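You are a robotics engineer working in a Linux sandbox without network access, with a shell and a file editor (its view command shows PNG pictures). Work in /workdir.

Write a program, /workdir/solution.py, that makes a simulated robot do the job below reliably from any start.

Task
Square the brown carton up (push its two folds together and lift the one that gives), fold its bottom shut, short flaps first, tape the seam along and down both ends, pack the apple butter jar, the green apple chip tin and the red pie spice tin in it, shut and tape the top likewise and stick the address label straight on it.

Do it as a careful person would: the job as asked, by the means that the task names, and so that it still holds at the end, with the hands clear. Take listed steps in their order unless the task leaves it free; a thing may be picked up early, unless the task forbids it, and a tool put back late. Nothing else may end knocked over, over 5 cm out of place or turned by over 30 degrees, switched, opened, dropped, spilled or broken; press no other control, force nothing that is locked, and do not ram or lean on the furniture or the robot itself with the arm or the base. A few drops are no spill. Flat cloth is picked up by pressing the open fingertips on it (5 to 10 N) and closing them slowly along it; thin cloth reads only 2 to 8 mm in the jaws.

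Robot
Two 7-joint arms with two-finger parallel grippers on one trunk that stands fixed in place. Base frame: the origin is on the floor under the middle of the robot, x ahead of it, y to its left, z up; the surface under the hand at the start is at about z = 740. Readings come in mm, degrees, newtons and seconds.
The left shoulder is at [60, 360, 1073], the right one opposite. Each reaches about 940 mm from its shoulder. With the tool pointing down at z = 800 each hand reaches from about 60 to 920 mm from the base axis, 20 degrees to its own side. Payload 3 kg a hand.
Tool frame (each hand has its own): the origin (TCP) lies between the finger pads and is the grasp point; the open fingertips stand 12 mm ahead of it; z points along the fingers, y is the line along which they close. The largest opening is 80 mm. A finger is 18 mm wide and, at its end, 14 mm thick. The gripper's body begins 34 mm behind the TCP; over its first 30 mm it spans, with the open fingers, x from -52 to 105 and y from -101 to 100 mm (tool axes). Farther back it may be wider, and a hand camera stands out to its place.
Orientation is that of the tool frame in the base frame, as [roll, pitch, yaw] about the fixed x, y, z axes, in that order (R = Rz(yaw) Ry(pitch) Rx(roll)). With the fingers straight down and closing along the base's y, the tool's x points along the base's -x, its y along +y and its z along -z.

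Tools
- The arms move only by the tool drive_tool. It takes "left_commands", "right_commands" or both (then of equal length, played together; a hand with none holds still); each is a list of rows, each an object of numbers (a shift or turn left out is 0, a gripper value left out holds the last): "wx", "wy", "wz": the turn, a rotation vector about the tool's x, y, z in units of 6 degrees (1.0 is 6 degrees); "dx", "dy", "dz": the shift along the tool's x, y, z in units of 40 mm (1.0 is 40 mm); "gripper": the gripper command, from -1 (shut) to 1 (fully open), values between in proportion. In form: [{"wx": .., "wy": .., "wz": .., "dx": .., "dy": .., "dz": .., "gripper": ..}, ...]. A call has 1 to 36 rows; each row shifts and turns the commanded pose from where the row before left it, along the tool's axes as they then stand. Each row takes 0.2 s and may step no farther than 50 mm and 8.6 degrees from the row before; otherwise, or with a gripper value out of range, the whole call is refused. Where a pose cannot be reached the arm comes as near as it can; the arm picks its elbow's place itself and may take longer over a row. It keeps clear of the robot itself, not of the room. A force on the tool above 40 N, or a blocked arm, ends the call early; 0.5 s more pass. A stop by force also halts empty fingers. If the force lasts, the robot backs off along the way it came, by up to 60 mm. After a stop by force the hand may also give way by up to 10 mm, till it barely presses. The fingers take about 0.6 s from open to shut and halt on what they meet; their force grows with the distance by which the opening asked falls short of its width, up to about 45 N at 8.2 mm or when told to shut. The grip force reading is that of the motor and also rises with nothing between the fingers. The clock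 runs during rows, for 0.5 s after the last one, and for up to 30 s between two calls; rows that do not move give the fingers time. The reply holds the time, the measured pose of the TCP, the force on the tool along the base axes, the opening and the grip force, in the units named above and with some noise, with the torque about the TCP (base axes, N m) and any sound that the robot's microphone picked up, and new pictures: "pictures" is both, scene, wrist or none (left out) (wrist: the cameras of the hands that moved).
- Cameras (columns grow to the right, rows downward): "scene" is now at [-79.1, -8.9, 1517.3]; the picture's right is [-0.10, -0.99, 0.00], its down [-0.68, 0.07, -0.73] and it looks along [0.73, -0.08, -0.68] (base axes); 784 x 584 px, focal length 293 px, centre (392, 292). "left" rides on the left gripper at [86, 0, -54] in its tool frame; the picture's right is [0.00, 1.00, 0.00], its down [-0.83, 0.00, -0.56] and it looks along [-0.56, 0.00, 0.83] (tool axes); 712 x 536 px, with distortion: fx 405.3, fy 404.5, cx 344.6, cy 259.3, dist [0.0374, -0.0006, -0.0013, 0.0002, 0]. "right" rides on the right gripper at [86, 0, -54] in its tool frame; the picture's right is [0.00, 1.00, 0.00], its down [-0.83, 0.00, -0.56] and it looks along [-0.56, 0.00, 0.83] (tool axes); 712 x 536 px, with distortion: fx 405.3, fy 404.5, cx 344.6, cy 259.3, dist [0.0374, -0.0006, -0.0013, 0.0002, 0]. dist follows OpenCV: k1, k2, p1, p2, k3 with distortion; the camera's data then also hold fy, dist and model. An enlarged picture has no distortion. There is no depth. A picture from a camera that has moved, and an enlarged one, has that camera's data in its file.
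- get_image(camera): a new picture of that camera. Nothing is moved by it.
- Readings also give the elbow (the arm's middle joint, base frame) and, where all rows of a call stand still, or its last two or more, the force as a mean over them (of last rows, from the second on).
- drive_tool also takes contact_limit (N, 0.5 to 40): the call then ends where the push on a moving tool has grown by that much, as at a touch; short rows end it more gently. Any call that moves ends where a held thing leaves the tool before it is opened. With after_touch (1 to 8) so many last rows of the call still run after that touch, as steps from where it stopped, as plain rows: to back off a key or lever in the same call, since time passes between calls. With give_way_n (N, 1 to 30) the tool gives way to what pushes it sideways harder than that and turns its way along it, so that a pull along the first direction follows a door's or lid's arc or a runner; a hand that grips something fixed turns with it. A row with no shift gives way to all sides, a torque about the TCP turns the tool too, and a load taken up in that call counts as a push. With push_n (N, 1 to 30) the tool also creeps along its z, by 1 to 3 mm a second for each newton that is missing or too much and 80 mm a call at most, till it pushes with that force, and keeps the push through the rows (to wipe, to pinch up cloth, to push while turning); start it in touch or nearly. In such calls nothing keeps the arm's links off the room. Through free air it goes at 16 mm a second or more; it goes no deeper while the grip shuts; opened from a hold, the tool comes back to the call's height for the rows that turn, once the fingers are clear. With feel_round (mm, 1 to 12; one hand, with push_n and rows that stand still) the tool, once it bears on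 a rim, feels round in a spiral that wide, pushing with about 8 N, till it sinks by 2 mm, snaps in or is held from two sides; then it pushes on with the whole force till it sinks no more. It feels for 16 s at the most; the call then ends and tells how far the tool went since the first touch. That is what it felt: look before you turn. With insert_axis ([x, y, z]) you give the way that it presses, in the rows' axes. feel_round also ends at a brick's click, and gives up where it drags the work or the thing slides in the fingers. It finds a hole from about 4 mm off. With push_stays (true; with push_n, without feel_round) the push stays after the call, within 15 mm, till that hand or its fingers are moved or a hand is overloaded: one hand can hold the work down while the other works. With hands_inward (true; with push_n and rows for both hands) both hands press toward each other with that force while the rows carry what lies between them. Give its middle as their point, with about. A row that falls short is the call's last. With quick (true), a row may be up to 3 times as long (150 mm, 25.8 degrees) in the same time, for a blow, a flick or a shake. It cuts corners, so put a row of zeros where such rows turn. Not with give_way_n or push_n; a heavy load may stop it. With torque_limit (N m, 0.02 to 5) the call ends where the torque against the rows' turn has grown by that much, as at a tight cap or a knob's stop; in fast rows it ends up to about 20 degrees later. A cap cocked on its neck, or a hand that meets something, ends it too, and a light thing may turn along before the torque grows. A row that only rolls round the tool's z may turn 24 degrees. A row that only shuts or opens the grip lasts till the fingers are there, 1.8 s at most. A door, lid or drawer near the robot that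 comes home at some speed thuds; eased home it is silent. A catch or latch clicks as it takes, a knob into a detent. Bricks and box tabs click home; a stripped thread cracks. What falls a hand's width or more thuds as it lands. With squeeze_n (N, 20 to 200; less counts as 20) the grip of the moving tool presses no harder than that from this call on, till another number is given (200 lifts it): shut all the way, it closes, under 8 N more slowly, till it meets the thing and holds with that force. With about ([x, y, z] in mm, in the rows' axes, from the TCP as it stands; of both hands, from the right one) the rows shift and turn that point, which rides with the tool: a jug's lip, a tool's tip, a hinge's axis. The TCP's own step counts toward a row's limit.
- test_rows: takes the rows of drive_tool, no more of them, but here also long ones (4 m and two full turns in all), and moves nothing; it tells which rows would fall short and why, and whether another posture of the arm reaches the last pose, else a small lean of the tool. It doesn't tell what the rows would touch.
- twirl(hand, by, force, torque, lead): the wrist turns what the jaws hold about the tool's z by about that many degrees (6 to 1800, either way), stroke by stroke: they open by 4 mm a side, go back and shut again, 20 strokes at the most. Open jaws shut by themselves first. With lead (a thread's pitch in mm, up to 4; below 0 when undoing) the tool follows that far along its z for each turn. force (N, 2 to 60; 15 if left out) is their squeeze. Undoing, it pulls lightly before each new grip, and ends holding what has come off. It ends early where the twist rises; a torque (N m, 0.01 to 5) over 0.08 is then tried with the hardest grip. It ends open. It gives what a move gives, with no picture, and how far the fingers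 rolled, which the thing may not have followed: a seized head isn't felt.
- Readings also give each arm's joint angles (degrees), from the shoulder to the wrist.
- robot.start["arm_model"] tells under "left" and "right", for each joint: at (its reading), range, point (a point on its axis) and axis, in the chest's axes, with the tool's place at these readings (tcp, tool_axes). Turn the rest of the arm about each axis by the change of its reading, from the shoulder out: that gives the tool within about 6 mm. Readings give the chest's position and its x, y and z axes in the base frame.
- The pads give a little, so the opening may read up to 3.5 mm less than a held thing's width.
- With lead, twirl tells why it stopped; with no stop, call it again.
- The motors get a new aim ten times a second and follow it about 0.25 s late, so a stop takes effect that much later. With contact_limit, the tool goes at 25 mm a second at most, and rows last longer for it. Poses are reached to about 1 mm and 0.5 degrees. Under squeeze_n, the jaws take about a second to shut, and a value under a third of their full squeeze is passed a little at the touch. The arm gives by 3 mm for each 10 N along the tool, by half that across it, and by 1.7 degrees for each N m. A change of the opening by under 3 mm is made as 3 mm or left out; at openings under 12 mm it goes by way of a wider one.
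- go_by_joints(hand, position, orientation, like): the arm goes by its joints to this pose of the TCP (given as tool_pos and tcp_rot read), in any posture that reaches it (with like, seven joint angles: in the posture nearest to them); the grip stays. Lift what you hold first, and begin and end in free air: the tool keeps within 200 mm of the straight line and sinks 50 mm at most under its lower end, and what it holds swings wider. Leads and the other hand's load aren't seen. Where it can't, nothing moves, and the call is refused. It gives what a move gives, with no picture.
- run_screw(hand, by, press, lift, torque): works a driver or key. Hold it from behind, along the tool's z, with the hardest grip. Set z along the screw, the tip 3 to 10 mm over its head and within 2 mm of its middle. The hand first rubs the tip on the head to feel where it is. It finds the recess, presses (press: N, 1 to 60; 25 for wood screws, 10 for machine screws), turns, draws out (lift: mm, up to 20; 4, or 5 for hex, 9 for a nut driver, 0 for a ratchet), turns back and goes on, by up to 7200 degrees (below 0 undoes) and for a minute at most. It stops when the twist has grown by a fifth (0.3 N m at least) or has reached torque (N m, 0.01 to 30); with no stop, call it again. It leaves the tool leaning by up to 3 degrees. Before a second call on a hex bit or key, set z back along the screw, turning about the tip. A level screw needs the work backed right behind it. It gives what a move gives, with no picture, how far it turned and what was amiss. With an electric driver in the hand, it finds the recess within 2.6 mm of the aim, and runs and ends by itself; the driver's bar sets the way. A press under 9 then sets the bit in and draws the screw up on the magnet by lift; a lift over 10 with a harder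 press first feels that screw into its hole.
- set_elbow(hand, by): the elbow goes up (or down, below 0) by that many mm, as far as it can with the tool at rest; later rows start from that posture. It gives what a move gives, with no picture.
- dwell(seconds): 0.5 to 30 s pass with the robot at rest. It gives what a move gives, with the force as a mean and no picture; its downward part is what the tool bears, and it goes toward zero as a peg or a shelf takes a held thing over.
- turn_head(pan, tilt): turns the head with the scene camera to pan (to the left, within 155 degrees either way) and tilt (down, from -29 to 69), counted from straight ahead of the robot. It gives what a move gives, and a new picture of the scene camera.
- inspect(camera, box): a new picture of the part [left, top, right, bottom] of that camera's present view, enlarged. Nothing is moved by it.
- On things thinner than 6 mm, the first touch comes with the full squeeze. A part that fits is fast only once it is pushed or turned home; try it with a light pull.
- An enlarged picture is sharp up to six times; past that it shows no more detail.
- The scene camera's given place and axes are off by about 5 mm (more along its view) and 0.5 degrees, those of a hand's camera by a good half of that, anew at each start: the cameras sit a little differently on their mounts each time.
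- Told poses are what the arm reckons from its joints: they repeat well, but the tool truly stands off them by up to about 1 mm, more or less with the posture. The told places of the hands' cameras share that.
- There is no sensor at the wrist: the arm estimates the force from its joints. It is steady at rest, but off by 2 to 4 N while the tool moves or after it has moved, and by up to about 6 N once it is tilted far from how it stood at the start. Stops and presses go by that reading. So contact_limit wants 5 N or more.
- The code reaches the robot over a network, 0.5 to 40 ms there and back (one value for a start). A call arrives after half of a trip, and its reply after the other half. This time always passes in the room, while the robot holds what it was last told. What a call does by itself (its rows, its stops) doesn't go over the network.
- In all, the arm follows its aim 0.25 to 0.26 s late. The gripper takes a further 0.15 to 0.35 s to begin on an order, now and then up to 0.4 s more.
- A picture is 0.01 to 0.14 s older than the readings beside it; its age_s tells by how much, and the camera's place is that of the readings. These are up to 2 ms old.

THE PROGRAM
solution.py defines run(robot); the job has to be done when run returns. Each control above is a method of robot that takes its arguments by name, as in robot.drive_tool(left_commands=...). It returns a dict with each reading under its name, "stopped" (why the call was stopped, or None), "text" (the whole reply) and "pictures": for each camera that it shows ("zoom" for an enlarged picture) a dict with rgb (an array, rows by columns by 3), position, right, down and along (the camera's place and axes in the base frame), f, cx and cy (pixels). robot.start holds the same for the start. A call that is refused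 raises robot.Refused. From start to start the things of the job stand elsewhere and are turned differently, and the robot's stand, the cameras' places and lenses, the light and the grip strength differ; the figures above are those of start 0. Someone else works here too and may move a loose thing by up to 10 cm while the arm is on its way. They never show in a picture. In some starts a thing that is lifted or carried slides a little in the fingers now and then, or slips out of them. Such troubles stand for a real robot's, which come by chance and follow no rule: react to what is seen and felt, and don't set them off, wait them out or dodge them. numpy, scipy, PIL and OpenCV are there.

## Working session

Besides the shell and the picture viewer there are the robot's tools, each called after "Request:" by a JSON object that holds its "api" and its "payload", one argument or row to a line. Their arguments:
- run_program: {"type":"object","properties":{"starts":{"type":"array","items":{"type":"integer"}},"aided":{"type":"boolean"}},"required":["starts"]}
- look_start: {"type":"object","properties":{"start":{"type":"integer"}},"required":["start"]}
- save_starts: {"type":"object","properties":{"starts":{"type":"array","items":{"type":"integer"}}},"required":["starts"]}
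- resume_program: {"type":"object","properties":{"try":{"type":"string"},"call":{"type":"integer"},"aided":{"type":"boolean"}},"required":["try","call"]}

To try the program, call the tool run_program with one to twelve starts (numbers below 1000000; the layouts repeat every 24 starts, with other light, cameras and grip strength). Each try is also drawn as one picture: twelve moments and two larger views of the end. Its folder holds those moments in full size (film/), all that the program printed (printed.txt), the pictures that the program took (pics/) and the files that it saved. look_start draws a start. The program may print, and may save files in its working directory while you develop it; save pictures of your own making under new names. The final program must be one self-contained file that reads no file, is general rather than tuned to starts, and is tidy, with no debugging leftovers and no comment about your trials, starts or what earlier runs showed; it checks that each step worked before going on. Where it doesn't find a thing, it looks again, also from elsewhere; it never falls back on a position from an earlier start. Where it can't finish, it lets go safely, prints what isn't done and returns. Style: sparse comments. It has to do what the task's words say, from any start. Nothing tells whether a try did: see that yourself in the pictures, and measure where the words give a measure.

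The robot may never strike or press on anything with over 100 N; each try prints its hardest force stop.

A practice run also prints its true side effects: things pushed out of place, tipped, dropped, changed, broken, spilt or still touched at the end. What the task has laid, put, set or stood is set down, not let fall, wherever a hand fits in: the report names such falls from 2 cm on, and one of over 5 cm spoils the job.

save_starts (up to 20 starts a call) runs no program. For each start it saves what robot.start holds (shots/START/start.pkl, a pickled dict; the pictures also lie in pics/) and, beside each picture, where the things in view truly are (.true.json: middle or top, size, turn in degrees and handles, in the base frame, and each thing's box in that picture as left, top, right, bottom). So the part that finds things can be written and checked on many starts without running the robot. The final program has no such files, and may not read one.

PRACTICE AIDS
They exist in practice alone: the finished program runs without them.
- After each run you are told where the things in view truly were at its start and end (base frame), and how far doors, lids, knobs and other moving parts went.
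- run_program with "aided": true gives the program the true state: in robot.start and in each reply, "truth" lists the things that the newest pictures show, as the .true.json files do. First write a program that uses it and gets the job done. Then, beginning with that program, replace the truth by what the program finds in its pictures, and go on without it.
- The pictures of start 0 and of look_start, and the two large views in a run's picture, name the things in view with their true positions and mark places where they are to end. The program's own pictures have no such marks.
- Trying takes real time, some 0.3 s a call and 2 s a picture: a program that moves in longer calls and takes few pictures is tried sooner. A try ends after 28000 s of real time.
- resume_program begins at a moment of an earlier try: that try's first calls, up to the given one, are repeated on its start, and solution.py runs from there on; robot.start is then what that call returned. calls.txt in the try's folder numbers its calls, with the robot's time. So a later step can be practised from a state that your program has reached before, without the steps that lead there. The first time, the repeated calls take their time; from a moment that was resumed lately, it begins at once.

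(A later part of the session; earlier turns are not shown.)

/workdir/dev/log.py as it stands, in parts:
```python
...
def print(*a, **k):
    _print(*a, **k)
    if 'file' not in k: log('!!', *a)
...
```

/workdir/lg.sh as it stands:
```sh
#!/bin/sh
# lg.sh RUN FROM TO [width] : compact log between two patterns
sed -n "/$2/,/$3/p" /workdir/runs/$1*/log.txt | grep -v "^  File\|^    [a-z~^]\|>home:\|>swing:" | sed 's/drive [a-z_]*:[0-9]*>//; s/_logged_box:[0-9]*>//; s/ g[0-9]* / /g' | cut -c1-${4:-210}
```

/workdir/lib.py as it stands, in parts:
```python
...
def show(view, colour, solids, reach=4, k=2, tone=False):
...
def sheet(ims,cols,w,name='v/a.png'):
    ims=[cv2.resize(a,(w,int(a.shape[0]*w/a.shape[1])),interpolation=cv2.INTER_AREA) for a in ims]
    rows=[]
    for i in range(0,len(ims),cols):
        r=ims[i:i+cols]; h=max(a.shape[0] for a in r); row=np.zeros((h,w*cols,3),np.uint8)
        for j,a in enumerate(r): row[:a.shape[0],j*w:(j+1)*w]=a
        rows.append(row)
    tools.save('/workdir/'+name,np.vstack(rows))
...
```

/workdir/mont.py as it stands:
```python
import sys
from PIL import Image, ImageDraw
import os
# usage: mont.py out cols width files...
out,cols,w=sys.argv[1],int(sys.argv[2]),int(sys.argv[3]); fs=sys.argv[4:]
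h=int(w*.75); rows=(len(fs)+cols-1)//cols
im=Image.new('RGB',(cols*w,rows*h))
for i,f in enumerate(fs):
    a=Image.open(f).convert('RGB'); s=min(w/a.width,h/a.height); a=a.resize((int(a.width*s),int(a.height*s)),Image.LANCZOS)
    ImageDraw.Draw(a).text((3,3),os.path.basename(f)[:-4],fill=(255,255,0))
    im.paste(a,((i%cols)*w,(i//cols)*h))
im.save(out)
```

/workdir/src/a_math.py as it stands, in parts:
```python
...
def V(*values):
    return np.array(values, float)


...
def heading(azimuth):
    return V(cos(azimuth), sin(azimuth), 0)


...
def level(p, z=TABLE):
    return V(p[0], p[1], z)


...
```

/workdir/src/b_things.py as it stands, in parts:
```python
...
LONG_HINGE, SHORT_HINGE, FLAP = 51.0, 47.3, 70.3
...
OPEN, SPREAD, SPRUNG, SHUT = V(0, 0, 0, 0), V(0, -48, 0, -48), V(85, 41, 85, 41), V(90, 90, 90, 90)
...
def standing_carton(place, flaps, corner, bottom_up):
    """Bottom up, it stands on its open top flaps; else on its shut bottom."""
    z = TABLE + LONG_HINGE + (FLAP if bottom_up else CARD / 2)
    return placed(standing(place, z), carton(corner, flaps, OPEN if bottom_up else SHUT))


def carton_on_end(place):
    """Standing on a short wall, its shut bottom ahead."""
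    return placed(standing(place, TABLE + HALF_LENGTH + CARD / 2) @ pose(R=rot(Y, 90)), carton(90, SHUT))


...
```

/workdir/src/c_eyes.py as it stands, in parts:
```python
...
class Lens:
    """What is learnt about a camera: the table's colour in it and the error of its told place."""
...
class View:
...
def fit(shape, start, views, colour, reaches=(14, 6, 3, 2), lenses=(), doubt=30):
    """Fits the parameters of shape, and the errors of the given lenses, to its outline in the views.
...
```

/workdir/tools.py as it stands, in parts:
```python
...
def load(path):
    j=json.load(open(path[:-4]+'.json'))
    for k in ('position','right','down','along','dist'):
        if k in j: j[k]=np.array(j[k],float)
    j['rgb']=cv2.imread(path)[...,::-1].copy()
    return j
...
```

```bash
cd /workdir && echo S5; ./lg.sh 056_start5 "== room" "FAILED" 250 | grep -v "inspe.*zoom_at\|follow\|open_carton" | cut -c1-250 | tail -32; echo S7;  ./lg.sh 056_start7 "== fold1" "FAILED" 250 | grep -v "inspe\|grip_gun\|locate_gun\|slide_gun\|put_gun" | cut -c1-250
```

```text
S5
71 [117.0] slide_carton:943 |l p620.9,113.5,764.0 F-3.6,0.0,8.1 o80.0 q23,39,0,111,-0,29,7 
72 [118.3] slide_carton:944 |l p621.2,113.4,763.9 F-3.6,-1.0,12.5 o80.0 q23,39,0,111,-0,29,7 
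73 [121.5] slide_carton:948 |l p611.1,124.4,763.8 F1.7,-2.6,12.1 o80.0 q30,38,-6,114,8,28,34 
74 [123.0] slide_carton:950 |l p610.4,124.3,879.0 F-0.6,-1.1,1.5 o80.0 q32,24,-9,116,5,40,37 
76 [126.6] inspe slide_carton:937>locate_flat_carton:784 left wall=2.0 [627.0, 190.0, 742.0] -103.0 0
77 [130.5] slide_carton:942 |l p611.9,120.3,775.9 F-0.3,-0.1,1.6 o80.0 q32,37,-8,114,11,30,9 
78 [131.8] slide_carton:943 |l p612.0,120.3,763.8 F-2.2,-0.3,11.0 o80.0 q32,39,-8,114,11,29,9 
79 [133.1] slide_carton:944 |l p612.0,120.3,763.8 F-1.1,0.0,11.3 o80.0 q32,39,-8,114,11,29,9 
80 [135.2] slide_carton:948 |l p610.1,123.0,764.0 F-1.3,-0.7,11.7 o80.0 q34,38,-11,114,14,28,20 
81 [136.8] slide_carton:950 |l p610.2,123.1,880.0 F1.1,-1.5,3.3 o80.0 q38,24,-14,116,9,41,24 
84 [141.6] inspe slide_carton:937>locate_flat_carton:784 left wall=2.0 [615.0, 194.0, 742.0] -94.0 0
97 [173.6] overbend:1034 |r p606.0,11.7,897.6 F-0.9,1.7,7.9 o35.5 q20,28,13,111,19,31,19 
98 [176.5] overbend:1040 |r p609.0,76.2,859.6 F0.8,0.7,0.8 o36.1 q36,40,2,93,2,44,40 
99 [178.7] overbend:1041 |r p608.9,76.7,858.3 F-1.5,0.4,8.2 o36.1 q36,40,2,93,2,44,40 
100 [207.2] dwell square_up:1058>overbend:1042 |l p450.9,449.6,1049.8 F0.0,-0.6,1.5 o45.0 q-37,-26,23,146,12,59,-23 |r p609.3,76.6,858.3 F-0.6,0.4,8.3 o36.1 q36,40,2,93,2,44,40 
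101 [211.7] overbend:1045 |r p602.4,-21.7,909.8 F1.1,1.0,-0.9 o36.3 q29,26,2,109,4,43,33 
102 [215.4] overbend:1046 |r p450.2,-449.4,1048.5 F-0.5,2.0,0.3 o36.3 q7,-26,-19,147,-10,58,-5 
103 [215.4] inspe locate_box:792 left wall=91.9 [606.0, 57.0, 742.0] -94.0 0
      box opened up [607.3  58.3 -94. ] [91.5]
== square done, call 103, t=215 box [607.3  58.3 -94. ]
104 [215.4] inspe locate_box:792 left wall=91.9 [606.0, 57.0, 742.0] -94.0 0
      box opened up [607.3  58.3 -94.1] [91.5]
105 [220.3] hang_by_flap:1069 |l p460.9,70.2,919.3 F0.2,-0.4,3.0 o78.1 q-50,-75,108,159,7,-31,-7 
106 [221.7] hang_by_flap:1070 |l p501.3,69.2,904.8 F0.7,1.0,2.6 o78.1 q-59,-78,109,153,3,-33,-4 left hand out of reach, approached as far as the arm can: row 4 (row 4: joint 6 at its end (1 is at the shoulder); short by 13.0 mm and 0.0 degrees)
!! Trying again: a pose was out of reach
107 [222.8] let_go:661 |l p501.4,69.1,934.6 F-0.1,-0.2,0.9 o78.1 q-58,-74,104,154,0,-32,-7 
110 [228.7] inspe locate_box:792  [448.0, 170.0, 2.0] -175.0 0
111 [228.7] inspe locate_box:792  [448.0, 170.0, 2.0] -175.0 0
!! Trying again: the carton is not seen opened up
112 [228.7] inspe locate_box:792  [448.0, 170.0, 2.0] -175.0 0
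113 [228.7] inspe locate_box:792  [448.0, 170.0, 2.0] -175.0 0
!! FAILED stand at call 113: Trouble('the carton is not seen opened up')
S7
== fold1 done, call 148, t=330 box [616.   20.    1.7]
150 [333.2] look_over:699 |l p531.5,17.3,1148.8 F1.1,0.3,-1.5 o79.8 q13,4,24,102,-2,74,39 
151 [333.2] get_i locate_box:800>look_over:700 back B=42.7 back T=1.2 front B=37.4 left B=86.0 left wall=89.9 right B=86.0 right wall=89.9 [617.0, -53.0, 861.0] 2.0 90
      box standing [616.   20.    1.7] [87.9 42.9 81.8 38.  90.2]
      near_flap_angle 48
159 [347.0] take_gun:1271 |r p747.0,-358.4,893.0 F-1.0,0.9,-4.4 o22.1 q19,32,-19,108,19,25,-11 
160 [351.1] hold_flaps:1304 |l p539.0,16.9,987.6 F1.2,0.7,-1.0 o69.7 q15,13,21,116,-6,52,41 
161 [353.9] hold_flaps:1306 |l p539.8,15.1,927.8 F1.3,0.2,12.7 o67.9 q16,18,20,118,-8,44,43 
162 [360.1] run_tape:1354 |r p810.0,21.5,1140.7 F-0.1,0.3,-3.0 o22.1 q14,55,4,44,71,75,90 
163 [362.0] run_tape:1355 |r p796.2,20.4,1042.4 F-2.3,0.8,-4.1 o22.1 q14,53,2,59,76,72,77 
164 [364.1] bear:1341 |r p776.2,20.4,1042.7 F0.9,-0.7,-4.9 o22.1 q14,48,3,68,77,70,73 
165 [365.2] bear:1341 |r p772.4,19.7,1042.5 F1.0,-0.8,-4.6 o22.3 q14,47,3,69,78,70,72 heard: rip
166 [366.4] bear:1341 |r p768.8,19.5,1042.9 F2.3,-0.1,-6.3 o22.5 q14,46,3,71,78,69,71 
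167 [367.5] bear:1341 |r p767.0,19.2,1042.8 F2.9,-0.4,-5.8 o22.8 q14,45,3,72,78,69,71 
168 [371.0] roll:1351 |r p768.7,20.0,1110.4 F-2.7,2.2,-4.6 o22.1 q14,42,3,68,76,71,79 heard: snap, rip
169 [372.7] run_tape:1358 |r p789.3,21.5,1098.6 F-0.4,1.0,-5.4 o22.1 q14,51,3,55,74,76,92 
170 [374.2] bear:1341 |r p789.3,20.9,1092.3 F-1.4,1.2,4.1 o22.1 q14,52,3,55,74,76,93 
171 [375.3] bear:1341 |r p789.0,21.0,1092.4 F-1.3,1.2,2.5 o22.1 q14,52,3,56,74,76,92 
172 [379.1] roll:1351 |r p715.1,19.2,1091.7 F-2.2,1.8,3.7 o22.1 q13,34,5,83,77,72,83 heard: rip, rip, rip
173 [380.4] hold_from_the_side:1320 |l p539.2,17.2,945.6 F0.9,1.7,-0.6 o69.7 q16,17,20,118,-7,47,42 
174 [385.1] hold_from_the_side:1321 |l p623.2,68.7,956.1 F0.5,2.1,-0.8 o59.8 q7,20,14,116,60,44,-114 
175 [387.0] hold_from_the_side:1323 |l p624.5,68.9,928.5 F-1.0,2.3,12.1 o59.8 q7,23,15,116,62,42,-118 
176 [392.5] roll:1351 |r p597.2,16.5,1090.0 F-2.5,0.6,-0.7 o22.3 q14,15,8,111,83,67,74 heard: rip, rip, rip
177 [398.4] run_tape:1363 |r p350.4,7.7,1019.8 F-3.5,2.0,-4.2 o22.1 q24,-16,18,161,136,58,-36 
178 [400.0] bear:1341 |r p359.2,8.3,1018.5 F-7.0,1.0,-3.8 o22.3 q24,-14,17,160,135,58,-35 
179 [401.1] bear:1341 |r p361.5,8.6,1018.9 F-7.8,0.3,-4.3 o22.8 q24,-14,17,159,135,58,-35 
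180 [402.2] bear:1341 |r p363.3,8.8,1018.7 F-6.2,0.2,-4.1 o23.0 q24,-14,17,159,134,58,-35 
181 [403.3] bear:1341 |r p365.9,8.0,1018.7 F-6.1,0.7,-4.4 o23.7 q23,-13,17,159,134,58,-35 
182 [404.6] leave_seam:1381 |r p366.9,8.6,1073.9 F-0.8,0.8,-3.8 o23.7 q24,-22,17,158,131,53,-26 
183 [408.8] leave_seam:1383 |l p450.1,449.9,1050.2 F0.6,0.1,-2.3 o59.8 q-26,-25,12,147,6,58,-18 
184 [411.7] leave_seam:1385 |r p606.4,16.2,1181.0 F-2.1,2.5,-5.9 o22.1 q16,9,5,108,81,66,73 
!! Trying again: stopped in row 30 (right hand): the force on the tool passed its limit at 40 N (the readings are from after the stop); the commanded pose is now the measured one
186 [419.7] let_go:661 |r p748.5,-357.6,830.4 F-1.4,0.4,0.5 o22.1 q5,38,-5,108,6,18,-3 
189 [426.5] look_over:699 |l p530.7,17.7,1149.0 F0.0,0.0,-1.3 o79.8 q-7,5,45,103,-4,74,40 
190 [426.5] get_i locate_box:800>look_over:700 back B=90.3 back T=1.3 front B=90.3 left B=90.0 left wall=89.9 right B=90.0 right wall=89.9 [616.0, -53.0, 861.0] 2.0 90
      box standing [616.   20.1   1.7] [91.8 86.  90.  85.2 90. ]
      near_flap_angle -12
199 [441.7] take_gun:1271 |r p750.8,-366.9,892.7 F-2.1,0.8,-3.0 o22.1 q6,31,-7,108,4,24,3 
200 [445.8] hold_flaps:1304 |l p540.8,17.3,987.8 F2.2,0.1,-1.3 o69.7 q25,12,11,115,-3,52,39 
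201 [448.5] hold_flaps:1306 |l p540.7,16.6,926.0 F-2.3,2.0,9.1 o69.7 q25,18,10,118,-5,45,40 
202 [454.5] run_tape:1354 |r p808.1,21.2,1141.7 F-1.7,0.6,-3.9 o22.1 q8,55,17,46,61,72,90 
203 [456.4] run_tape:1355 |r p794.3,21.0,1043.6 F-2.3,2.7,-3.5 o22.1 q8,54,15,60,67,68,78 
204 [458.5] bear:1341 |r p774.9,20.0,1044.3 F0.8,1.3,-2.9 o22.1 q6,48,16,69,69,65,74 
205 [459.6] bear:1341 |r p771.6,19.4,1044.8 F2.3,1.4,-4.6 o22.3 q6,47,16,70,69,65,73 heard: rip
206 [460.7] bear:1341 |r p768.9,19.6,1044.4 F2.1,0.7,-4.1 o22.5 q6,47,16,71,69,64,73 
207 [461.9] bear:1341 |r p766.9,19.0,1044.4 F1.9,-0.5,-3.5 o22.8 q6,46,16,72,70,64,72 
208 [465.4] roll:1351 |r p765.2,20.6,1111.0 F-1.5,0.2,-3.6 o22.1 q6,42,16,70,68,67,80 heard: snap, rip
209 [467.3] run_tape:1358 |r p786.9,21.5,1100.2 F-2.8,3.2,-3.3 o22.1 q7,52,15,56,65,72,93 
210 [468.8] bear:1341 |r p787.3,21.1,1092.9 F-1.2,2.9,3.7 o22.1 q7,52,15,56,65,73,94 
211 [472.5] roll:1351 |r p712.7,19.0,1092.1 F-0.6,1.8,2.2 o22.1 q4,35,18,84,71,68,84 heard: rip, rip, rip
212 [473.8] hold_from_the_side:1320 |l p540.6,17.1,945.7 F0.3,-0.4,-1.2 o69.7 q25,16,11,117,-4,47,40 
213 [479.3] hold_from_the_side:1321 |l p624.0,70.6,955.9 F-0.2,1.2,-2.0 o59.8 q17,19,3,116,64,47,-116 
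214 [481.2] hold_from_the_side:1323 |l p624.7,70.9,928.5 F-0.3,1.3,13.8 o59.8 q17,22,4,116,66,45,-120 
215 [486.7] roll:1351 |r p595.7,15.3,1090.0 F-2.6,1.6,-2.5 o22.1 q1,16,21,112,80,65,74 heard: rip, rip, rip
216 [492.8] run_tape:1363 |r p348.0,7.2,1020.1 F-3.4,0.7,-4.0 o22.1 q10,-18,33,162,138,61,-33 
217 [494.3] bear:1341 |r p357.5,7.8,1019.9 F-5.9,0.0,-4.7 o22.3 q9,-17,32,161,136,61,-32 
218 [495.4] bear:1341 |r p360.6,8.4,1020.1 F-5.7,1.0,-5.8 o22.8 q9,-16,32,160,136,61,-32 
219 [496.5] bear:1341 |r p363.4,8.1,1019.8 F-4.3,-2.1,-4.3 o23.0 q8,-16,32,160,135,61,-32 
220 [497.9] bear:1341 |r p366.9,8.3,1019.5 F-5.4,-0.1,-4.4 o23.7 q8,-15,32,159,135,61,-32 
221 [499.2] leave_seam:1381 |r p368.6,7.7,1074.3 F-1.0,-1.0,-6.2 o23.9 q10,-25,30,159,132,58,-23 
222 [504.1] leave_seam:1383 |l p450.0,449.8,1050.3 F1.1,0.7,-1.7 o59.8 q-15,-24,2,147,1,58,-14 
223 [507.1] leave_seam:1385 |r p604.6,14.8,1181.8 F-2.3,0.6,-4.4 o22.1 q3,9,20,108,80,64,73 
!! Trying again: the roller does not bear on the carton
228 [519.1] let_go:661 |r p751.6,-366.2,902.2 F0.8,0.1,-1.8 o49.9 q-3,30,3,108,-7,25,10 
231 [525.5] look_over:699 |l p531.0,17.1,1148.2 F1.0,1.3,-0.9 o79.8 q4,4,33,102,-3,74,40 
232 [525.5] get_i locate_box:800>look_over:700 back B=90.3 back T=1.1 front B=90.3 left B=90.0 left wall=89.9 right B=90.0 right wall=89.9 [617.0, -53.0, 861.0] 2.0 90
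      box standing [616.   19.8   1.7] [92.5 86.  90.  85.2 90. ]
      near_flap_angle -12
240 [539.1] take_gun:1271 |r p755.4,-366.2,892.3 F0.7,1.7,-3.5 o22.1 q-1,32,1,107,-4,25,8 
241 [543.4] hold_flaps:1304 |l p541.8,17.0,985.5 F1.5,0.7,-1.1 o69.7 q8,14,29,115,-9,53,43 
242 [546.1] hold_flaps:1306 |l p541.9,16.7,926.1 F-4.3,1.8,13.1 o69.5 q7,20,30,117,-14,46,47 
243 [552.1] run_tape:1354 |r p807.5,21.7,1143.1 F-1.8,-1.7,-4.0 o22.1 q5,55,24,46,56,70,92 
244 [554.1] run_tape:1355 |r p793.7,22.0,1044.5 F-1.8,2.0,-3.4 o22.1 q2,55,25,60,59,64,80 
245 [556.2] bear:1341 |r p773.7,20.7,1045.8 F2.7,1.2,-4.2 o22.3 q0,50,27,70,62,61,75 heard: rip
246 [557.3] bear:1341 |r p771.9,20.7,1046.0 F1.7,1.3,-4.2 o22.3 q-0,49,27,70,62,61,75 
247 [558.4] bear:1341 |r p768.4,19.8,1045.0 F1.7,2.8,-4.4 o22.8 q-0,48,27,72,62,61,74 
248 [559.5] bear:1341 |r p765.4,19.8,1045.7 F1.3,2.0,-4.0 o23.0 q-1,48,27,73,62,61,74 
249 [563.0] roll:1351 |r p762.6,20.6,1112.6 F-1.7,1.0,-4.5 o22.1 q-1,44,27,71,61,63,81 heard: rip
250 [565.0] run_tape:1358 |r p786.4,21.7,1100.8 F-1.5,1.1,-4.2 o22.1 q2,52,25,57,58,69,94 
251 [566.3] bear:1341 |r p787.7,21.6,1095.2 F-2.9,1.6,1.3 o38.4 q2,53,25,57,58,69,94 STOP stopped in row 4 (left hand): the force on the tool passed its limit at 40 N (the readings are from after the stop); the commanded pose is now the measured one 
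252 [567.4] leave_seam:1381 |r p787.5,21.2,1124.7 F-2.4,0.0,0.0 o29.4 q2,52,25,55,57,70,97 heard: rip
253 [571.5] leave_seam:1383 |l p451.9,449.2,1057.7 F0.0,0.2,-1.1 o69.7 q-17,-25,4,146,2,58,-15 
254 [573.4] leave_seam:1385 |r p605.0,14.5,1180.9 F-0.8,1.2,-2.8 o23.7 q-9,10,33,108,78,63,74 heard: snap
!! FAILED tape1 at call 255: Trouble('stopped in row 3 (right hand): the held thing left the tool; the commanded pose is now the measured one')
```

```bash
cd /workdir && for s in 2 8 9; do echo S$s; grep "bear:\|roll:\|run_tape:\|!!\|taped\|^== tape" runs/056_start$s/log.txt | grep -v "hold_from" | sed 's/drive [a-z_]*:[0-9]*>//; s/ q[-0-9,]* / /' | cut -c1-190; done
```

```text
S2
166 [369.0] run_tape:1354 |r p803.2,0.1,1144.1 F0.5,1.7,-2.1 o22.1 g45 
167 [371.8] run_tape:1355 |r p788.6,0.7,1045.4 F0.4,0.8,-3.3 o22.1 g44 
168 [373.9] bear:1341 |r p769.9,-0.4,1045.5 F5.8,0.5,-2.1 o22.1 g44 heard: rip
169 [377.4] roll:1351 |r p770.3,0.8,1113.3 F-0.3,1.5,-4.2 o22.1 g44 heard: rip
170 [379.0] run_tape:1358 |r p781.7,-0.1,1101.9 F0.4,0.1,-2.3 o22.1 g44 
171 [380.6] bear:1341 |r p781.9,0.5,1093.0 F-0.2,0.6,4.3 o22.1 g44 heard: rip
172 [384.3] roll:1351 |r p707.5,-0.6,1093.2 F2.0,0.5,1.5 o22.1 g44 heard: rip, rip, rip
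176 [397.9] roll:1351 |r p590.0,-1.8,1092.0 F-0.5,1.9,-0.7 o22.1 g44 heard: rip, rip, rip
177 [403.9] run_tape:1363 |r p342.3,-7.4,1022.9 F-0.4,1.7,-3.2 o22.1 g44 
178 [405.4] bear:1341 |r p351.3,-7.6,1021.7 F-2.9,0.9,-3.5 o22.1 g44 heard: rip
179 [406.6] bear:1341 |r p353.8,-6.9,1022.0 F-6.0,1.2,-3.0 o22.1 g44 
180 [408.7] roll:1351 |r p353.6,-5.9,987.5 F-4.5,0.7,-1.5 o22.1 g44 heard: rip
181 [409.9] roll:1351 |r p353.8,-6.1,981.6 F-5.5,-0.2,-2.5 o22.1 g44 
182 [411.0] roll:1351 |r p354.0,-6.1,973.9 F-6.1,0.8,-2.4 o22.1 g44 
183 [412.2] roll:1351 |r p353.9,-6.2,968.8 F-6.1,1.5,-2.7 o22.1 g44 
184 [413.3] roll:1351 |r p353.8,-6.2,962.6 F-6.4,0.8,-0.9 o22.1 g44 
185 [414.5] roll:1351 |r p353.8,-6.3,955.6 F-4.0,1.0,-1.1 o22.1 g44 
186 [416.6] run_tape:1371 |r p400.1,-6.2,1014.4 F-0.7,0.1,-2.4 o22.1 g44 heard: snap
187 [417.6] run_tape:1374 |r p377.1,-6.1,1014.0 F1.0,0.5,-3.1 o22.1 g44 
      taped True
      taped True
      taped True
== tape1 done, call 200, t=449 box [610.2   1.5   1.3]
!! Trying again: a flap has not stayed folded
350 [778.5] run_tape:1354 |r p807.1,6.1,1073.9 F0.9,-0.2,-2.6 o22.1 g45 
351 [780.4] run_tape:1355 |r p793.2,5.8,975.0 F0.9,0.1,-3.1 o22.1 g44 
352 [782.5] bear:1341 |r p774.1,4.9,975.0 F4.3,1.1,-4.3 o22.1 g44 heard: rip
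353 [783.7] bear:1341 |r p771.5,3.8,976.5 F7.5,0.9,-2.9 o22.1 g44 
354 [787.2] roll:1351 |r p771.5,6.1,1043.0 F0.3,0.7,-2.3 o22.1 g44 heard: rip
355 [789.0] run_tape:1358 |r p786.0,5.9,1031.6 F0.9,1.1,-3.9 o22.1 g45 
356 [790.5] bear:1341 |r p786.4,6.1,1023.1 F0.4,1.2,5.1 o22.1 g44 heard: rip
357 [794.3] roll:1351 |r p711.6,4.4,1022.8 F1.3,1.8,3.3 o22.1 g44 heard: rip, rip
361 [807.9] roll:1351 |r p593.9,3.0,1021.1 F-1.2,1.3,0.1 o22.1 g44 heard: rip, rip, rip, rip
362 [813.9] run_tape:1363 |r p347.5,-3.8,950.5 F0.2,2.2,-3.3 o22.1 g44 
363 [815.4] bear:1341 |r p356.2,-3.8,950.1 F-5.2,0.3,-3.0 o22.1 g44 heard: rip
364 [817.6] roll:1351 |r p355.8,-3.4,914.9 F-3.4,1.2,-2.0 o22.1 g44 heard: rip
365 [818.7] roll:1351 |r p356.1,-3.0,910.1 F-4.7,0.1,-2.2 o22.1 g44 
366 [820.9] run_tape:1371 |r p401.7,-2.5,952.2 F-0.1,1.4,-2.3 o22.1 g44 heard: snap, rip
367 [821.8] run_tape:1374 |r p382.0,-3.0,952.1 F1.2,1.1,-2.2 o22.1 g44 
      taped True
      taped True
      taped True
== tape2 done, call 380, t=853 box [613.    6.4   1.4]
!! done to press, call 429
S8
!! Trying again: stopped in row 13 (left hand): the held thing left the tool; the commanded pose is now the measured one
!! Trying again: a flap has not stayed folded
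183 [410.6] run_tape:1354 |r p858.2,-424.1,1097.1 F2.3,-0.2,-3.9 o22.0 g40 right hand out of reach, approached as far as the arm can: row 10 (row 10: the arm is stretched; short by 7.0 mm an
!! Trying again: a pose was out of reach
205 [456.6] run_tape:1354 |r p861.4,-425.5,1097.3 F0.0,0.3,-4.2 o22.0 g40 right hand out of reach, approached as far as the arm can: row 10 (row 10: the arm is stretched; short by 10.0 mm an
!! Trying again: a pose was out of reach
227 [502.6] run_tape:1354 |r p863.8,-431.2,1096.1 F0.0,0.1,-3.3 o22.0 g40 right hand out of reach, approached as far as the arm can: row 10 (row 10: the arm is stretched; short by 13.0 mm an
!! FAILED tape1 at call 230: Trouble('stopped in row 12 (right hand): the held thing left the tool; the commanded pose is now the measured one')
S9
!! Trying again: stopped in row 5 (left hand): the held thing left the tool; the commanded pose is now the measured one
166 [358.4] run_tape:1354 |r p713.7,24.6,1140.2 F-0.4,-1.3,-4.2 o22.0 g24 
167 [360.3] run_tape:1355 |r p699.6,23.1,1042.8 F0.1,0.0,-4.6 o22.0 g24 
168 [362.4] bear:1341 |r p680.6,20.4,1043.0 F3.0,0.0,-3.6 o22.0 g24 
169 [363.5] bear:1341 |r p676.4,20.0,1042.7 F4.0,-0.2,-3.4 o22.3 g24 heard: rip
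170 [364.6] bear:1341 |r p673.8,19.9,1043.2 F3.9,-0.2,-4.4 o22.6 g25 
171 [365.7] bear:1341 |r p671.0,18.9,1043.5 F4.6,0.5,-3.9 o22.6 g24 
172 [369.2] roll:1351 |r p668.7,19.7,1109.7 F-0.3,-0.9,-4.0 o22.0 g24 heard: rip
173 [371.2] run_tape:1358 |r p692.1,22.7,1099.0 F-0.8,-0.3,-4.0 o22.0 g24 
174 [372.7] bear:1341 |r p692.7,22.3,1091.9 F0.1,-0.8,4.0 o22.0 g23 heard: rip
175 [376.4] roll:1351 |r p619.0,13.7,1091.8 F0.5,-0.6,3.7 o22.0 g24 heard: rip, rip, rip
179 [386.9] roll:1351 |r p583.3,7.3,1094.0 F1.1,-0.7,-1.6 o22.0 g24 STOP stopped in row 10 (right hand): the force on the tool changed by as much as was asked; the commanded pose now lies on
!! Trying again: the tape gun caught on the carton
203 [441.2] run_tape:1354 |r p714.8,21.3,1143.3 F-0.8,-0.6,-4.3 o22.0 g24 
204 [443.1] run_tape:1355 |r p700.6,21.1,1045.6 F-0.1,-0.9,-4.3 o22.0 g24 
205 [445.3] bear:1341 |r p680.5,18.5,1045.7 F2.9,-1.0,-4.6 o22.0 g24 
206 [446.4] bear:1341 |r p677.0,17.9,1045.9 F3.8,-0.2,-3.4 o22.3 g24 heard: rip
207 [447.5] bear:1341 |r p674.5,17.4,1045.9 F4.6,0.5,-4.1 o22.3 g24 
208 [448.6] bear:1341 |r p672.8,17.1,1046.4 F5.3,0.4,-3.4 o22.6 g24 
209 [452.1] roll:1351 |r p673.7,17.3,1113.4 F-0.4,0.2,-5.8 o22.0 g24 
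210 [453.9] run_tape:1358 |r p693.7,19.6,1101.5 F1.0,-0.4,-3.9 o22.0 g24 
211 [455.4] bear:1341 |r p694.2,20.3,1093.2 F1.4,0.8,3.3 o22.0 g24 heard: rip
212 [459.1] roll:1351 |r p619.6,11.7,1093.1 F1.3,-0.5,2.9 o22.0 g24 heard: rip, rip, rip
216 [472.5] roll:1351 |r p503.3,-1.1,1092.9 F-0.7,0.0,-1.7 o22.0 g25 heard: rip, rip, rip
217 [478.4] run_tape:1363 |r p257.0,-30.4,1023.4 F-0.3,0.3,-4.0 o22.0 g24 
218 [479.9] bear:1341 |r p265.2,-29.5,1022.1 F-5.4,-0.5,-4.2 o22.3 g24 heard: rip
219 [482.0] roll:1351 |r p265.4,-29.4,988.2 F-3.4,-1.1,-4.7 o22.3 g24 heard: rip
220 [483.1] roll:1351 |r p265.5,-29.4,981.9 F-3.4,-1.2,-4.7 o22.3 g24 
221 [484.2] roll:1351 |r p265.0,-29.0,975.3 F-3.4,-0.7,-4.8 o22.3 g24 
222 [485.3] roll:1351 |r p265.4,-28.9,969.8 F-3.9,-0.6,-5.3 o22.3 g24 
223 [486.4] roll:1351 |r p265.3,-28.7,963.7 F-3.7,-0.7,-4.7 o22.3 g24 
224 [487.6] roll:1351 |r p265.7,-29.1,956.1 F-3.5,-0.9,-4.8 o22.3 g24 
225 [489.7] run_tape:1371 |r p311.0,-24.1,1015.3 F-2.8,-1.4,-4.5 o22.3 g24 heard: snap
226 [490.6] run_tape:1374 |r p291.5,-26.8,1014.8 F1.2,-0.8,-5.3 o22.3 g24 
      taped True
      taped True
      taped True
== tape1 done, call 240, t=523 box [520.6   4.6   7. ]
!! Trying again: the carton is not seen on its end
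!! Trying again: the carton is not seen on its end
!! Trying again: the fingers missed the flap
!! Trying again: the fingers missed the flap
!! FAILED upright at call 298: Trouble('the fingers missed the flap')
```

```bash
cd /workdir && for d in runs/055_* runs/056_*; do echo $d; grep "hang_by_flap" $d/log.txt | sed 's/drive [a-z_]*:[0-9]*>//' | grep -v 1071| cut -c1-130 | head -2;  done
```

```text
runs/055_start0
94 [200.5] hang_by_flap:1069 |l p466.3,-33.0,919.3 F-1.9,-2.8,-0.4 o78.0 g0 q-47,-76,110,142,27,-8,-22 
95 [201.8] hang_by_flap:1070 |l p518.3,-32.8,899.7 F-2.7,-3.0,-0.8 o78.0 g0 q-58,-78,112,135,25,-12,-22 
runs/055_start3
94 [195.8] hang_by_flap:1069 |l p467.8,55.9,921.3 F2.8,-3.8,0.2 o78.0 g0 q-56,-62,120,151,46,-27,-46 
95 [197.1] hang_by_flap:1070 |l p519.9,55.5,902.3 F1.2,-2.3,-0.9 o78.0 g0 q-68,-64,122,144,39,-31,-44 
runs/056_start1
runs/056_start2
88 [187.0] hang_by_flap:1069 |l p469.7,34.9,920.7 F4.0,0.3,0.0 o77.8 g0 q-52,-69,117,147,50,-18,-45 
89 [188.3] hang_by_flap:1070 |l p521.6,36.9,901.9 F1.5,1.5,1.7 o77.8 g0 q-64,-69,120,141,44,-23,-44 
runs/056_start4
96 [194.9] hang_by_flap:1069 |l p502.8,-19.2,919.4 F-0.4,3.5,2.6 o77.9 g0 q-53,-77,106,140,7,-9,-6 
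97 [196.3] hang_by_flap:1070 |l p554.3,-15.8,900.7 F-1.9,3.1,3.8 o77.9 g0 q-63,-79,108,134,6,-12,-6 
runs/056_start5
105 [220.3] hang_by_flap:1069 |l p460.9,70.2,919.3 F0.2,-0.4,3.0 o78.1 g0 q-50,-75,108,159,7,-31,-7 
106 [221.7] hang_by_flap:1070 |l p501.3,69.2,904.8 F0.7,1.0,2.6 o78.1 g0 q-59,-78,109,153,3,-33,-4 left hand out of reach, approac
runs/056_start6
runs/056_start7
88 [185.2] hang_by_flap:1069 |l p471.6,129.3,919.6 F-0.4,0.0,-1.6 o78.0 g0 q-56,-69,113,162,20,-33,-19 
89 [186.1] hang_by_flap:1070 |l p494.1,131.9,911.6 F-0.5,0.2,-0.1 o78.0 g0 q-58,-78,108,160,4,-32,-2 left hand out of reach, appro
runs/056_start8
100 [209.0] hang_by_flap:1069 |l p503.7,8.8,920.1 F1.0,0.7,-0.8 o78.0 g0 q-54,-75,108,145,13,-16,-13 
101 [210.3] hang_by_flap:1070 |l p556.1,10.5,900.6 F-2.3,0.4,1.2 o78.0 g0 q-65,-78,110,137,12,-19,-12 
runs/056_start9
98 [193.5] hang_by_flap:1069 |l p381.5,-26.9,921.2 F-2.3,-1.8,2.1 o78.0 g0 q-72,-13,137,144,-100,54,64 
99 [194.8] hang_by_flap:1070 |l p433.5,-27.3,901.8 F-3.2,-1.6,1.8 o78.0 g0 q-78,-21,136,138,-105,46,68 
```

```bash
cd /workdir && ./lg.sh 056_start9 "== tape1" "== tip" 250 | head -22; sed -n '/^175 /,/^182 /p' runs/056_start9/log.txt | cut -c1-330; ls runs/056_start9/film; ls runs/056_start9/pics/*.png | tail -12 | xargs -n1 basename | tr '\n' ' '
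```

```text
== tape1 done, call 240, t=523 box [520.6   4.6   7. ]
242 [525.5] inspe locate_box:792 back B=90.1 front B=90.2 [529.0, -67.0, 861.0] 7.0 90
      box standing [520.6   4.7   7.1] [90.4 74.2 90.  85.6 89.7]
243 [529.3] tip_on_end:1442 |l p443.2,136.7,981.0 F-7.1,1.1,3.1 o33.6 q13,3,-9,154,100,86,3 |r p478.0,-142.9,979.6 F-0.2,-0.1,-0.3 o33.9 q-2,13,3,139,84,92,8 
244 [530.6] tip_on_end:1443 |l p447.4,97.0,890.9 F-5.5,1.2,1.4 o33.6 q15,22,-5,147,108,88,-8 |r p472.7,-103.4,890.1 F-0.9,-0.7,0.6 o33.9 q1,28,6,135,88,88,-2 
245 [532.3] tip_on_end:1444 |l p449.9,81.9,891.1 F-8.4,13.9,4.9 o33.6 q16,22,-4,146,110,87,-8 |r p471.2,-88.6,889.8 F1.0,-12.3,1.9 o33.9 q2,28,7,135,90,86,-2 
246 [536.9] tip_on_end:1446 |l p574.3,192.4,919.4 F-6.4,8.2,1.7 o33.9 q6,28,-11,128,96,93,95 |r p596.2,21.5,918.2 F1.0,-9.1,0.1 o34.2 q7,40,13,108,94,78,102 
247 [538.4] tip_on_end:1447 |l p574.1,192.0,905.2 F-6.0,8.9,3.0 o33.6 q6,30,-10,128,96,93,93 |r p595.9,21.2,903.7 F1.5,-8.8,1.7 o34.2 q7,41,13,107,94,78,101 
248 [539.5] tip_on_end:1448 |l p571.6,202.0,905.2 F-5.4,0.3,1.7 o33.6 q5,30,-11,128,95,94,93 |r p596.7,11.7,904.5 F0.8,-0.3,-0.2 o33.9 q6,41,12,108,94,78,101 
249 [540.6] tip_on_end:1449 |l p569.4,222.1,955.9 F-6.1,-0.2,0.4 o33.6 q4,22,-12,130,92,94,98 |r p598.4,-8.2,954.7 F-0.1,-0.4,-0.5 o33.9 q4,34,12,111,93,80,105 
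253 [548.6] inspe locate_box:792 back B=90.1 left B=89.9 left wall=89.9 [565.0, 32.0, 843.0] 98.0 90
254 [548.6] inspe locate_box:792 back B=90.1 left B=89.9 left wall=89.9 [565.0, 32.0, 843.0] 98.0 90
!! Trying again: the carton is not seen on its end
255 [548.6] inspe locate_box:792 back B=90.1 left B=89.9 left wall=89.9 [565.0, 32.0, 843.0] 98.0 90
      box standing [539.2 103.5   8.9] [89.9 83.4 90.  80.5 88.7]
256 [553.1] tip_on_end:1442 |l p455.7,233.0,980.3 F-6.1,0.8,2.3 o33.6 q11,5,-24,152,88,93,3 |r p499.8,-44.2,980.8 F-0.4,-1.3,-0.4 o33.9 q4,19,10,132,92,85,10 
257 [554.5] tip_on_end:1443 |l p462.1,194.7,890.5 F-6.6,-0.6,1.5 o33.6 q16,23,-21,146,97,97,-8 |r p492.9,-5.3,890.9 F-0.7,-1.2,-0.1 o33.9 q7,33,12,126,95,81,1 
258 [556.2] tip_on_end:1444 |l p465.1,178.7,889.9 F-9.3,9.4,3.6 o33.6 q17,23,-19,146,100,95,-8 |r p491.9,9.7,890.5 F0.1,-9.2,1.0 o34.2 q8,33,13,126,97,80,1 
259 [560.5] tip_on_end:1446 |l p569.4,192.9,919.5 F-7.7,7.2,1.9 o33.6 q14,28,-19,130,99,95,94 |r p596.7,24.0,919.4 F1.2,-8.1,0.0 o34.2 q6,40,14,106,92,78,103 
260 [562.0] tip_on_end:1447 |l p570.0,193.0,904.6 F-7.3,7.2,2.9 o33.6 q14,30,-18,129,99,95,93 |r p596.8,24.0,904.5 F1.1,-8.5,0.0 o34.2 q7,42,14,106,92,78,102 
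261 [563.1] tip_on_end:1448 |l p567.9,202.9,905.4 F-5.5,1.0,2.2 o33.6 q13,30,-19,129,98,97,93 |r p596.5,15.3,905.0 F-0.9,-0.8,-0.1 o33.9 q6,42,13,106,91,79,102 
262 [564.2] tip_on_end:1449 |l p564.3,222.9,955.2 F-4.9,0.5,1.6 o33.6 q12,22,-20,132,95,96,97 |r p599.7,-5.4,955.4 F-0.6,-1.4,-0.8 o33.9 q4,35,13,110,90,80,106 
175 [376.4] drive run_tape:1360>roll:1351 |r p619.0,13.7,1091.8 F0.5,-0.6,3.7 o22.0 g24 q30,21,-14,103,83,79,75 heard: rip, rip, rip
176 [377.7] drive run_tape:1361>hold_from_the_side:1320 |l p447.8,-4.6,943.3 F-1.3,0.1,0.3 o69.9 g0 q22,8,22,130,-5,43,54 
177 [382.4] drive run_tape:1361>hold_from_the_side:1321 |l p526.2,56.3,954.0 F-5.6,3.5,1.6 o60.0 g0 q56,8,-28,134,80,39,-120 
178 [384.4] drive run_tape:1361>hold_from_the_side:1323 |l p526.6,55.2,928.4 F-8.7,1.5,23.3 o60.3 g1 q59,12,-32,133,85,42,-125 
179 [386.9] drive run_tape:1362>roll:1351 |r p583.3,7.3,1094.0 F1.1,-0.7,-1.6 o22.0 g24 q31,14,-13,112,84,76,71 STOP stopped in row 10 (right hand): the force on the tool changed by as much as was asked; the commanded pose now lies on the row's line, as far along as the tool got heard: rip
180 [388.0] drive tape_seam:1419>leave_seam:1381 |r p582.5,7.9,1126.9 F-0.1,-0.3,-4.7 o22.0 g24 q31,12,-13,111,82,76,75 
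181 [392.6] drive tape_seam:1419>leave_seam:1383 |l p451.5,448.8,1056.0 F-2.2,-1.4,0.7 o60.0 g0 q-2,-25,-10,146,-5,59,-9 
182 [394.0] drive tape_seam:1419>leave_seam:1385 |r p509.0,-1.0,1181.9 F-1.2,-0.7,-3.9 o22.0 g24 q33,-5,-11,124,81,70,69 heard: snap
00_0s.png
01_23s.png
02_49s.png
03_77s.png
04_106s.png
05_139s.png
06_206s.png
07_262s.png
08_332s.png
09_414s.png
10_517s.png
11_628s.png
281_zoom.png 293_zoom.png 294_zoom.png 295_zoom.png 306_zoom.png 307_zoom.png 308_zoom.png 309_zoom.png 321_zoom.png 322_zoom.png 330_zoom.png 337_zoom.png 
```

View /workdir/runs/056_start9/film.png

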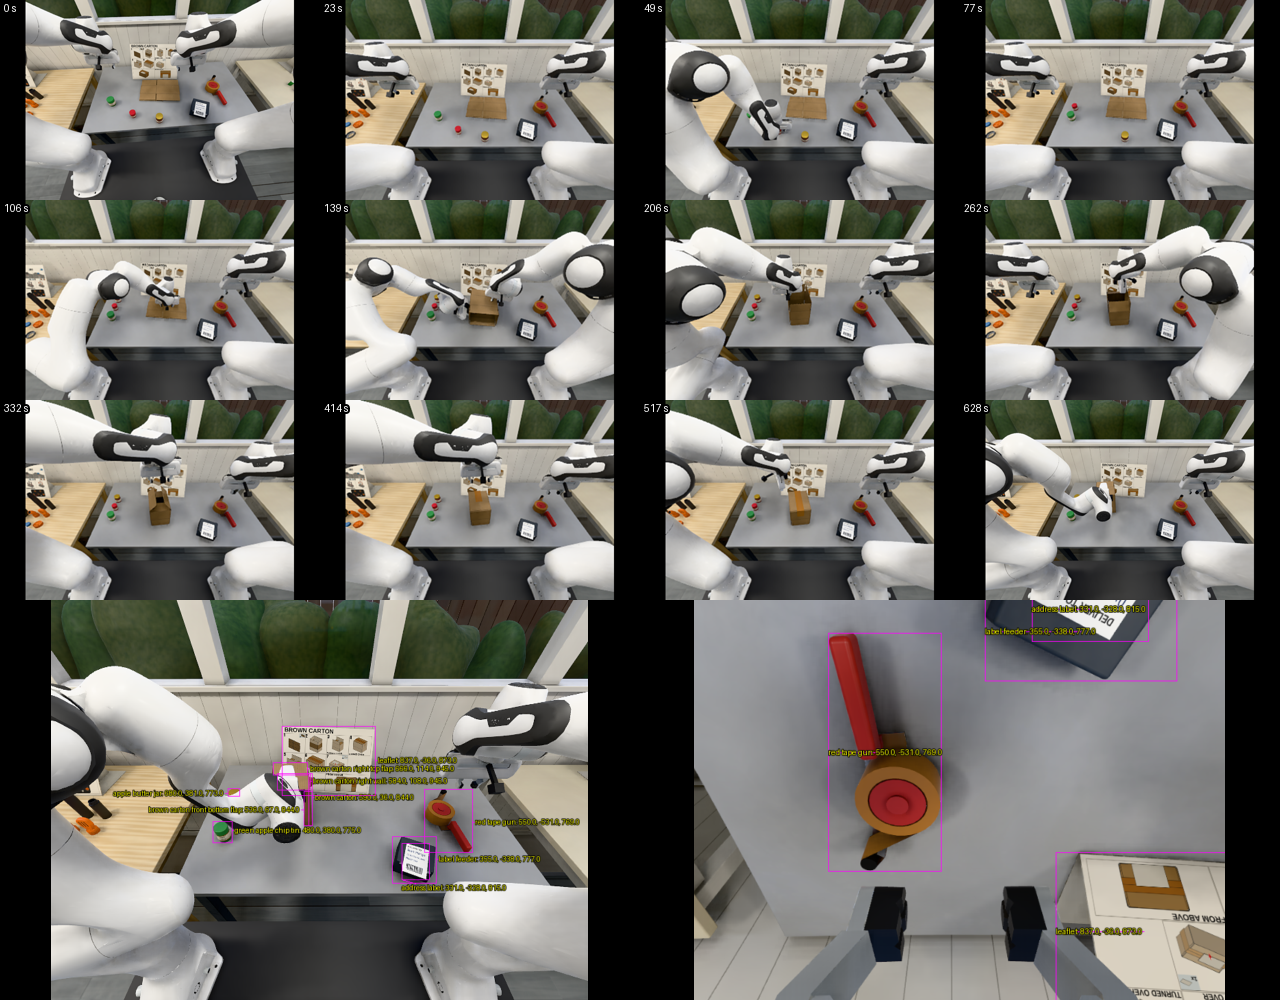

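```bash
cd /workdir && cat lib.py; cat t10.py | head -30; python3 mont.py v/a.png 2 700 runs/056_start9/pics/293_zoom.png runs/056_start9/pics/306_zoom.png
```

```text
import glob, json, os, sys, time, pickle
for f in sorted(glob.glob('/workdir/src/[a-y]_*.py')): exec(compile(open(f).read(), f, 'exec'))
import tools
np.set_printoptions(precision=1, suppress=True, linewidth=200)
def draw(view, solids, img=None, col=(0,255,255)):
    img = np.clip(view.rgb,0,255).astype(np.uint8) if img is None else img
    for s in solids:
        h = cv2.convexHull(view.project(s).astype(np.float32))
        cv2.polylines(img, [np.round(h*16).astype(np.int32)], True, col, 1, cv2.LINE_AA, 4)
    return img
def show(view, colour, solids, reach=4, k=2, tone=False):
    t=view.tone(colour); o=Outline(view,t,solids,reach); uv=o.points(np.vstack(solids))
    img=(np.dstack([t]*3)*200 if tone else np.clip(view.rgb,0,255)).astype(np.uint8)
    img=cv2.resize(img,None,fx=k,fy=k,interpolation=cv2.INTER_LINEAR)
    for a,b,keep in zip(uv,o.edge,o.keep):
        if keep:
            cv2.circle(img,tuple(((a+.5)*k).astype(int)),1,(0,255,255),-1); cv2.circle(img,tuple(((b+.5)*k).astype(int)),1,(255,0,0),-1)
    lo=np.maximum(uv.min(0)-25,0).astype(int)*k; hi=(uv.max(0)+25).astype(int)*k
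    return img[lo[1]:hi[1],lo[0]:hi[0]]
def sheet(ims,cols,w,name='v/a.png'):
    ims=[cv2.resize(a,(w,int(a.shape[0]*w/a.shape[1])),interpolation=cv2.INTER_AREA) for a in ims]
    rows=[]
    for i in range(0,len(ims),cols):
        r=ims[i:i+cols]; h=max(a.shape[0] for a in r); row=np.zeros((h,w*cols,3),np.uint8)
        for j,a in enumerate(r): row[:a.shape[0],j*w:(j+1)*w]=a
        rows.append(row)
    tools.save('/workdir/'+name,np.vstack(rows))
def true_things(i):
    T={}
    for f in glob.glob(f'/workdir/shots/{i%24}/pics/*.true.json'):
        for t in json.load(open(f))['things']: T[t['name']]=t
    return T
def true_flat(i):
    T=true_things(i)
    if 'brown carton' in T: c=T['brown carton']; return V(*(V(*c['centre'])+70*heading(c['yaw']))[:2],c['yaw'])
    c=T['brown carton inside']; y=c['yaw']; p=V(*c.get('centre',c.get('top')))+45*heading(y+90)+70*heading(y); return V(p[0],p[1],y)
def pics(d,kind): return [tools.load(f) for f in sorted(glob.glob(f'/workdir/{d}/pics/*_{kind}.png')) if not os.path.basename(f).startswith('000')]
from lib import *
def pin(tip, az, pitch, side):
    R = aim(cos(pitch) * heading(az) - sin(pitch) * Z, heading(az - 90*side)); return pose(tip - TIP * R[:, 2], R)
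def fam(hand,T):
    q,m=postures(hand,T); sg=1 if hand=='left' else -1
    k=(sg*q[:,4]>60)&(q[:,1]>0)&(sg*q[:,2]<0)
    return (m[k].max(), q[k][m[k].argmax()].round().astype(int)) if k.any() else (-99,None)
for i in list(range(24))+['box']:
    if i=='box': c=V(610,-19,0); az=0
    else: l=true_things(i).get('address label'); c=V(*l['centre']); az=l['yaw']+90
    ahead=heading(az); tip=level(c,LABEL_Z+(32 if i=='box' else 0))-41*ahead
    s=f'{i:3} {c[:2]} az {wrap(az):4.0f} '
    for hand,side in (('right',1),('left',-1)):
        r=[fam(hand,pin(tip+a*ahead+dz*Z,az,42,side)) for a,dz in ((30,150),(-14,40),(-14,0),(46,112))]
        s+=f'| {hand[0]} '+' '.join(f'{m:3.0f}' for m,q in r)+f' {r[2][1]}'
    print(s)
```

View /workdir/v/a.png

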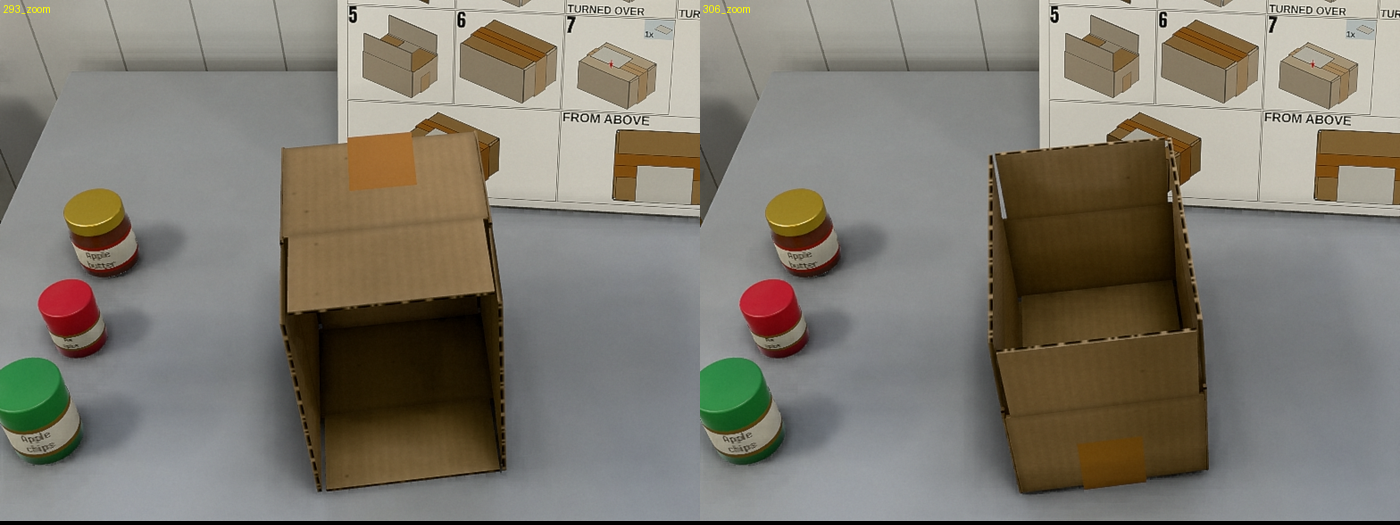

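```bash
cd /workdir && cat >> lib.py <<'E'
def state(run, stage='look'): return json.load(open(glob.glob(f'/workdir/runs/{run}/state_{stage}.json')[0]))
def view_of(run, name):
    cam = name.split('_')[1]; cam = 'scene' if cam == 'zoom' else cam
    L = Lens(6, .6); g, e = state(run)['lenses'][cam]; L.grey, L.error = V(*g), V(*e)
    return View(tools.load(f'/workdir/runs/{run}/pics/{name}.png'), L)
E
cat > t10.py <<'E'
from lib import *
v=view_of('056_start9','293_zoom')
b=V(520.6,4.7,7.1); ahead=heading(b[2]); end=level(state('056_start9')['site'][0])+60*ahead+90*Y
st=V(*(end+(LONG_HINGE+FLAP-150)*ahead)[:2],b[2]); print(st)
p,s=fit(carton_on_end,st,[v],'card',(30,20,10,5,3,2),doubt=V(30,30,15)); print(p,s)
ims=[show(v,'card',carton_on_end(p),k=2),show(v,'card',carton_on_end(p),k=2,tone=True)]
sh=lambda p: standing_carton(p[:3],p[3:7],p[7],True)
p,s=fit(sh,V(*st,*SHUT,90),[v],'card',(30,20,10,5,3,2),doubt=V(30,30,15,6,6,6,6,4)); print(p,s)
ims+=[show(v,'card',sh(p),k=2)]
sheet(ims,3,500)
E
python3 t10.py
```

```text
[554.1 103.9   7.1]
[556.  101.8   7.5] 0.49230769230769234
[539.1 103.5   8.9  89.9  83.4  90.   80.6  88.7] 0.7074829931972789
```

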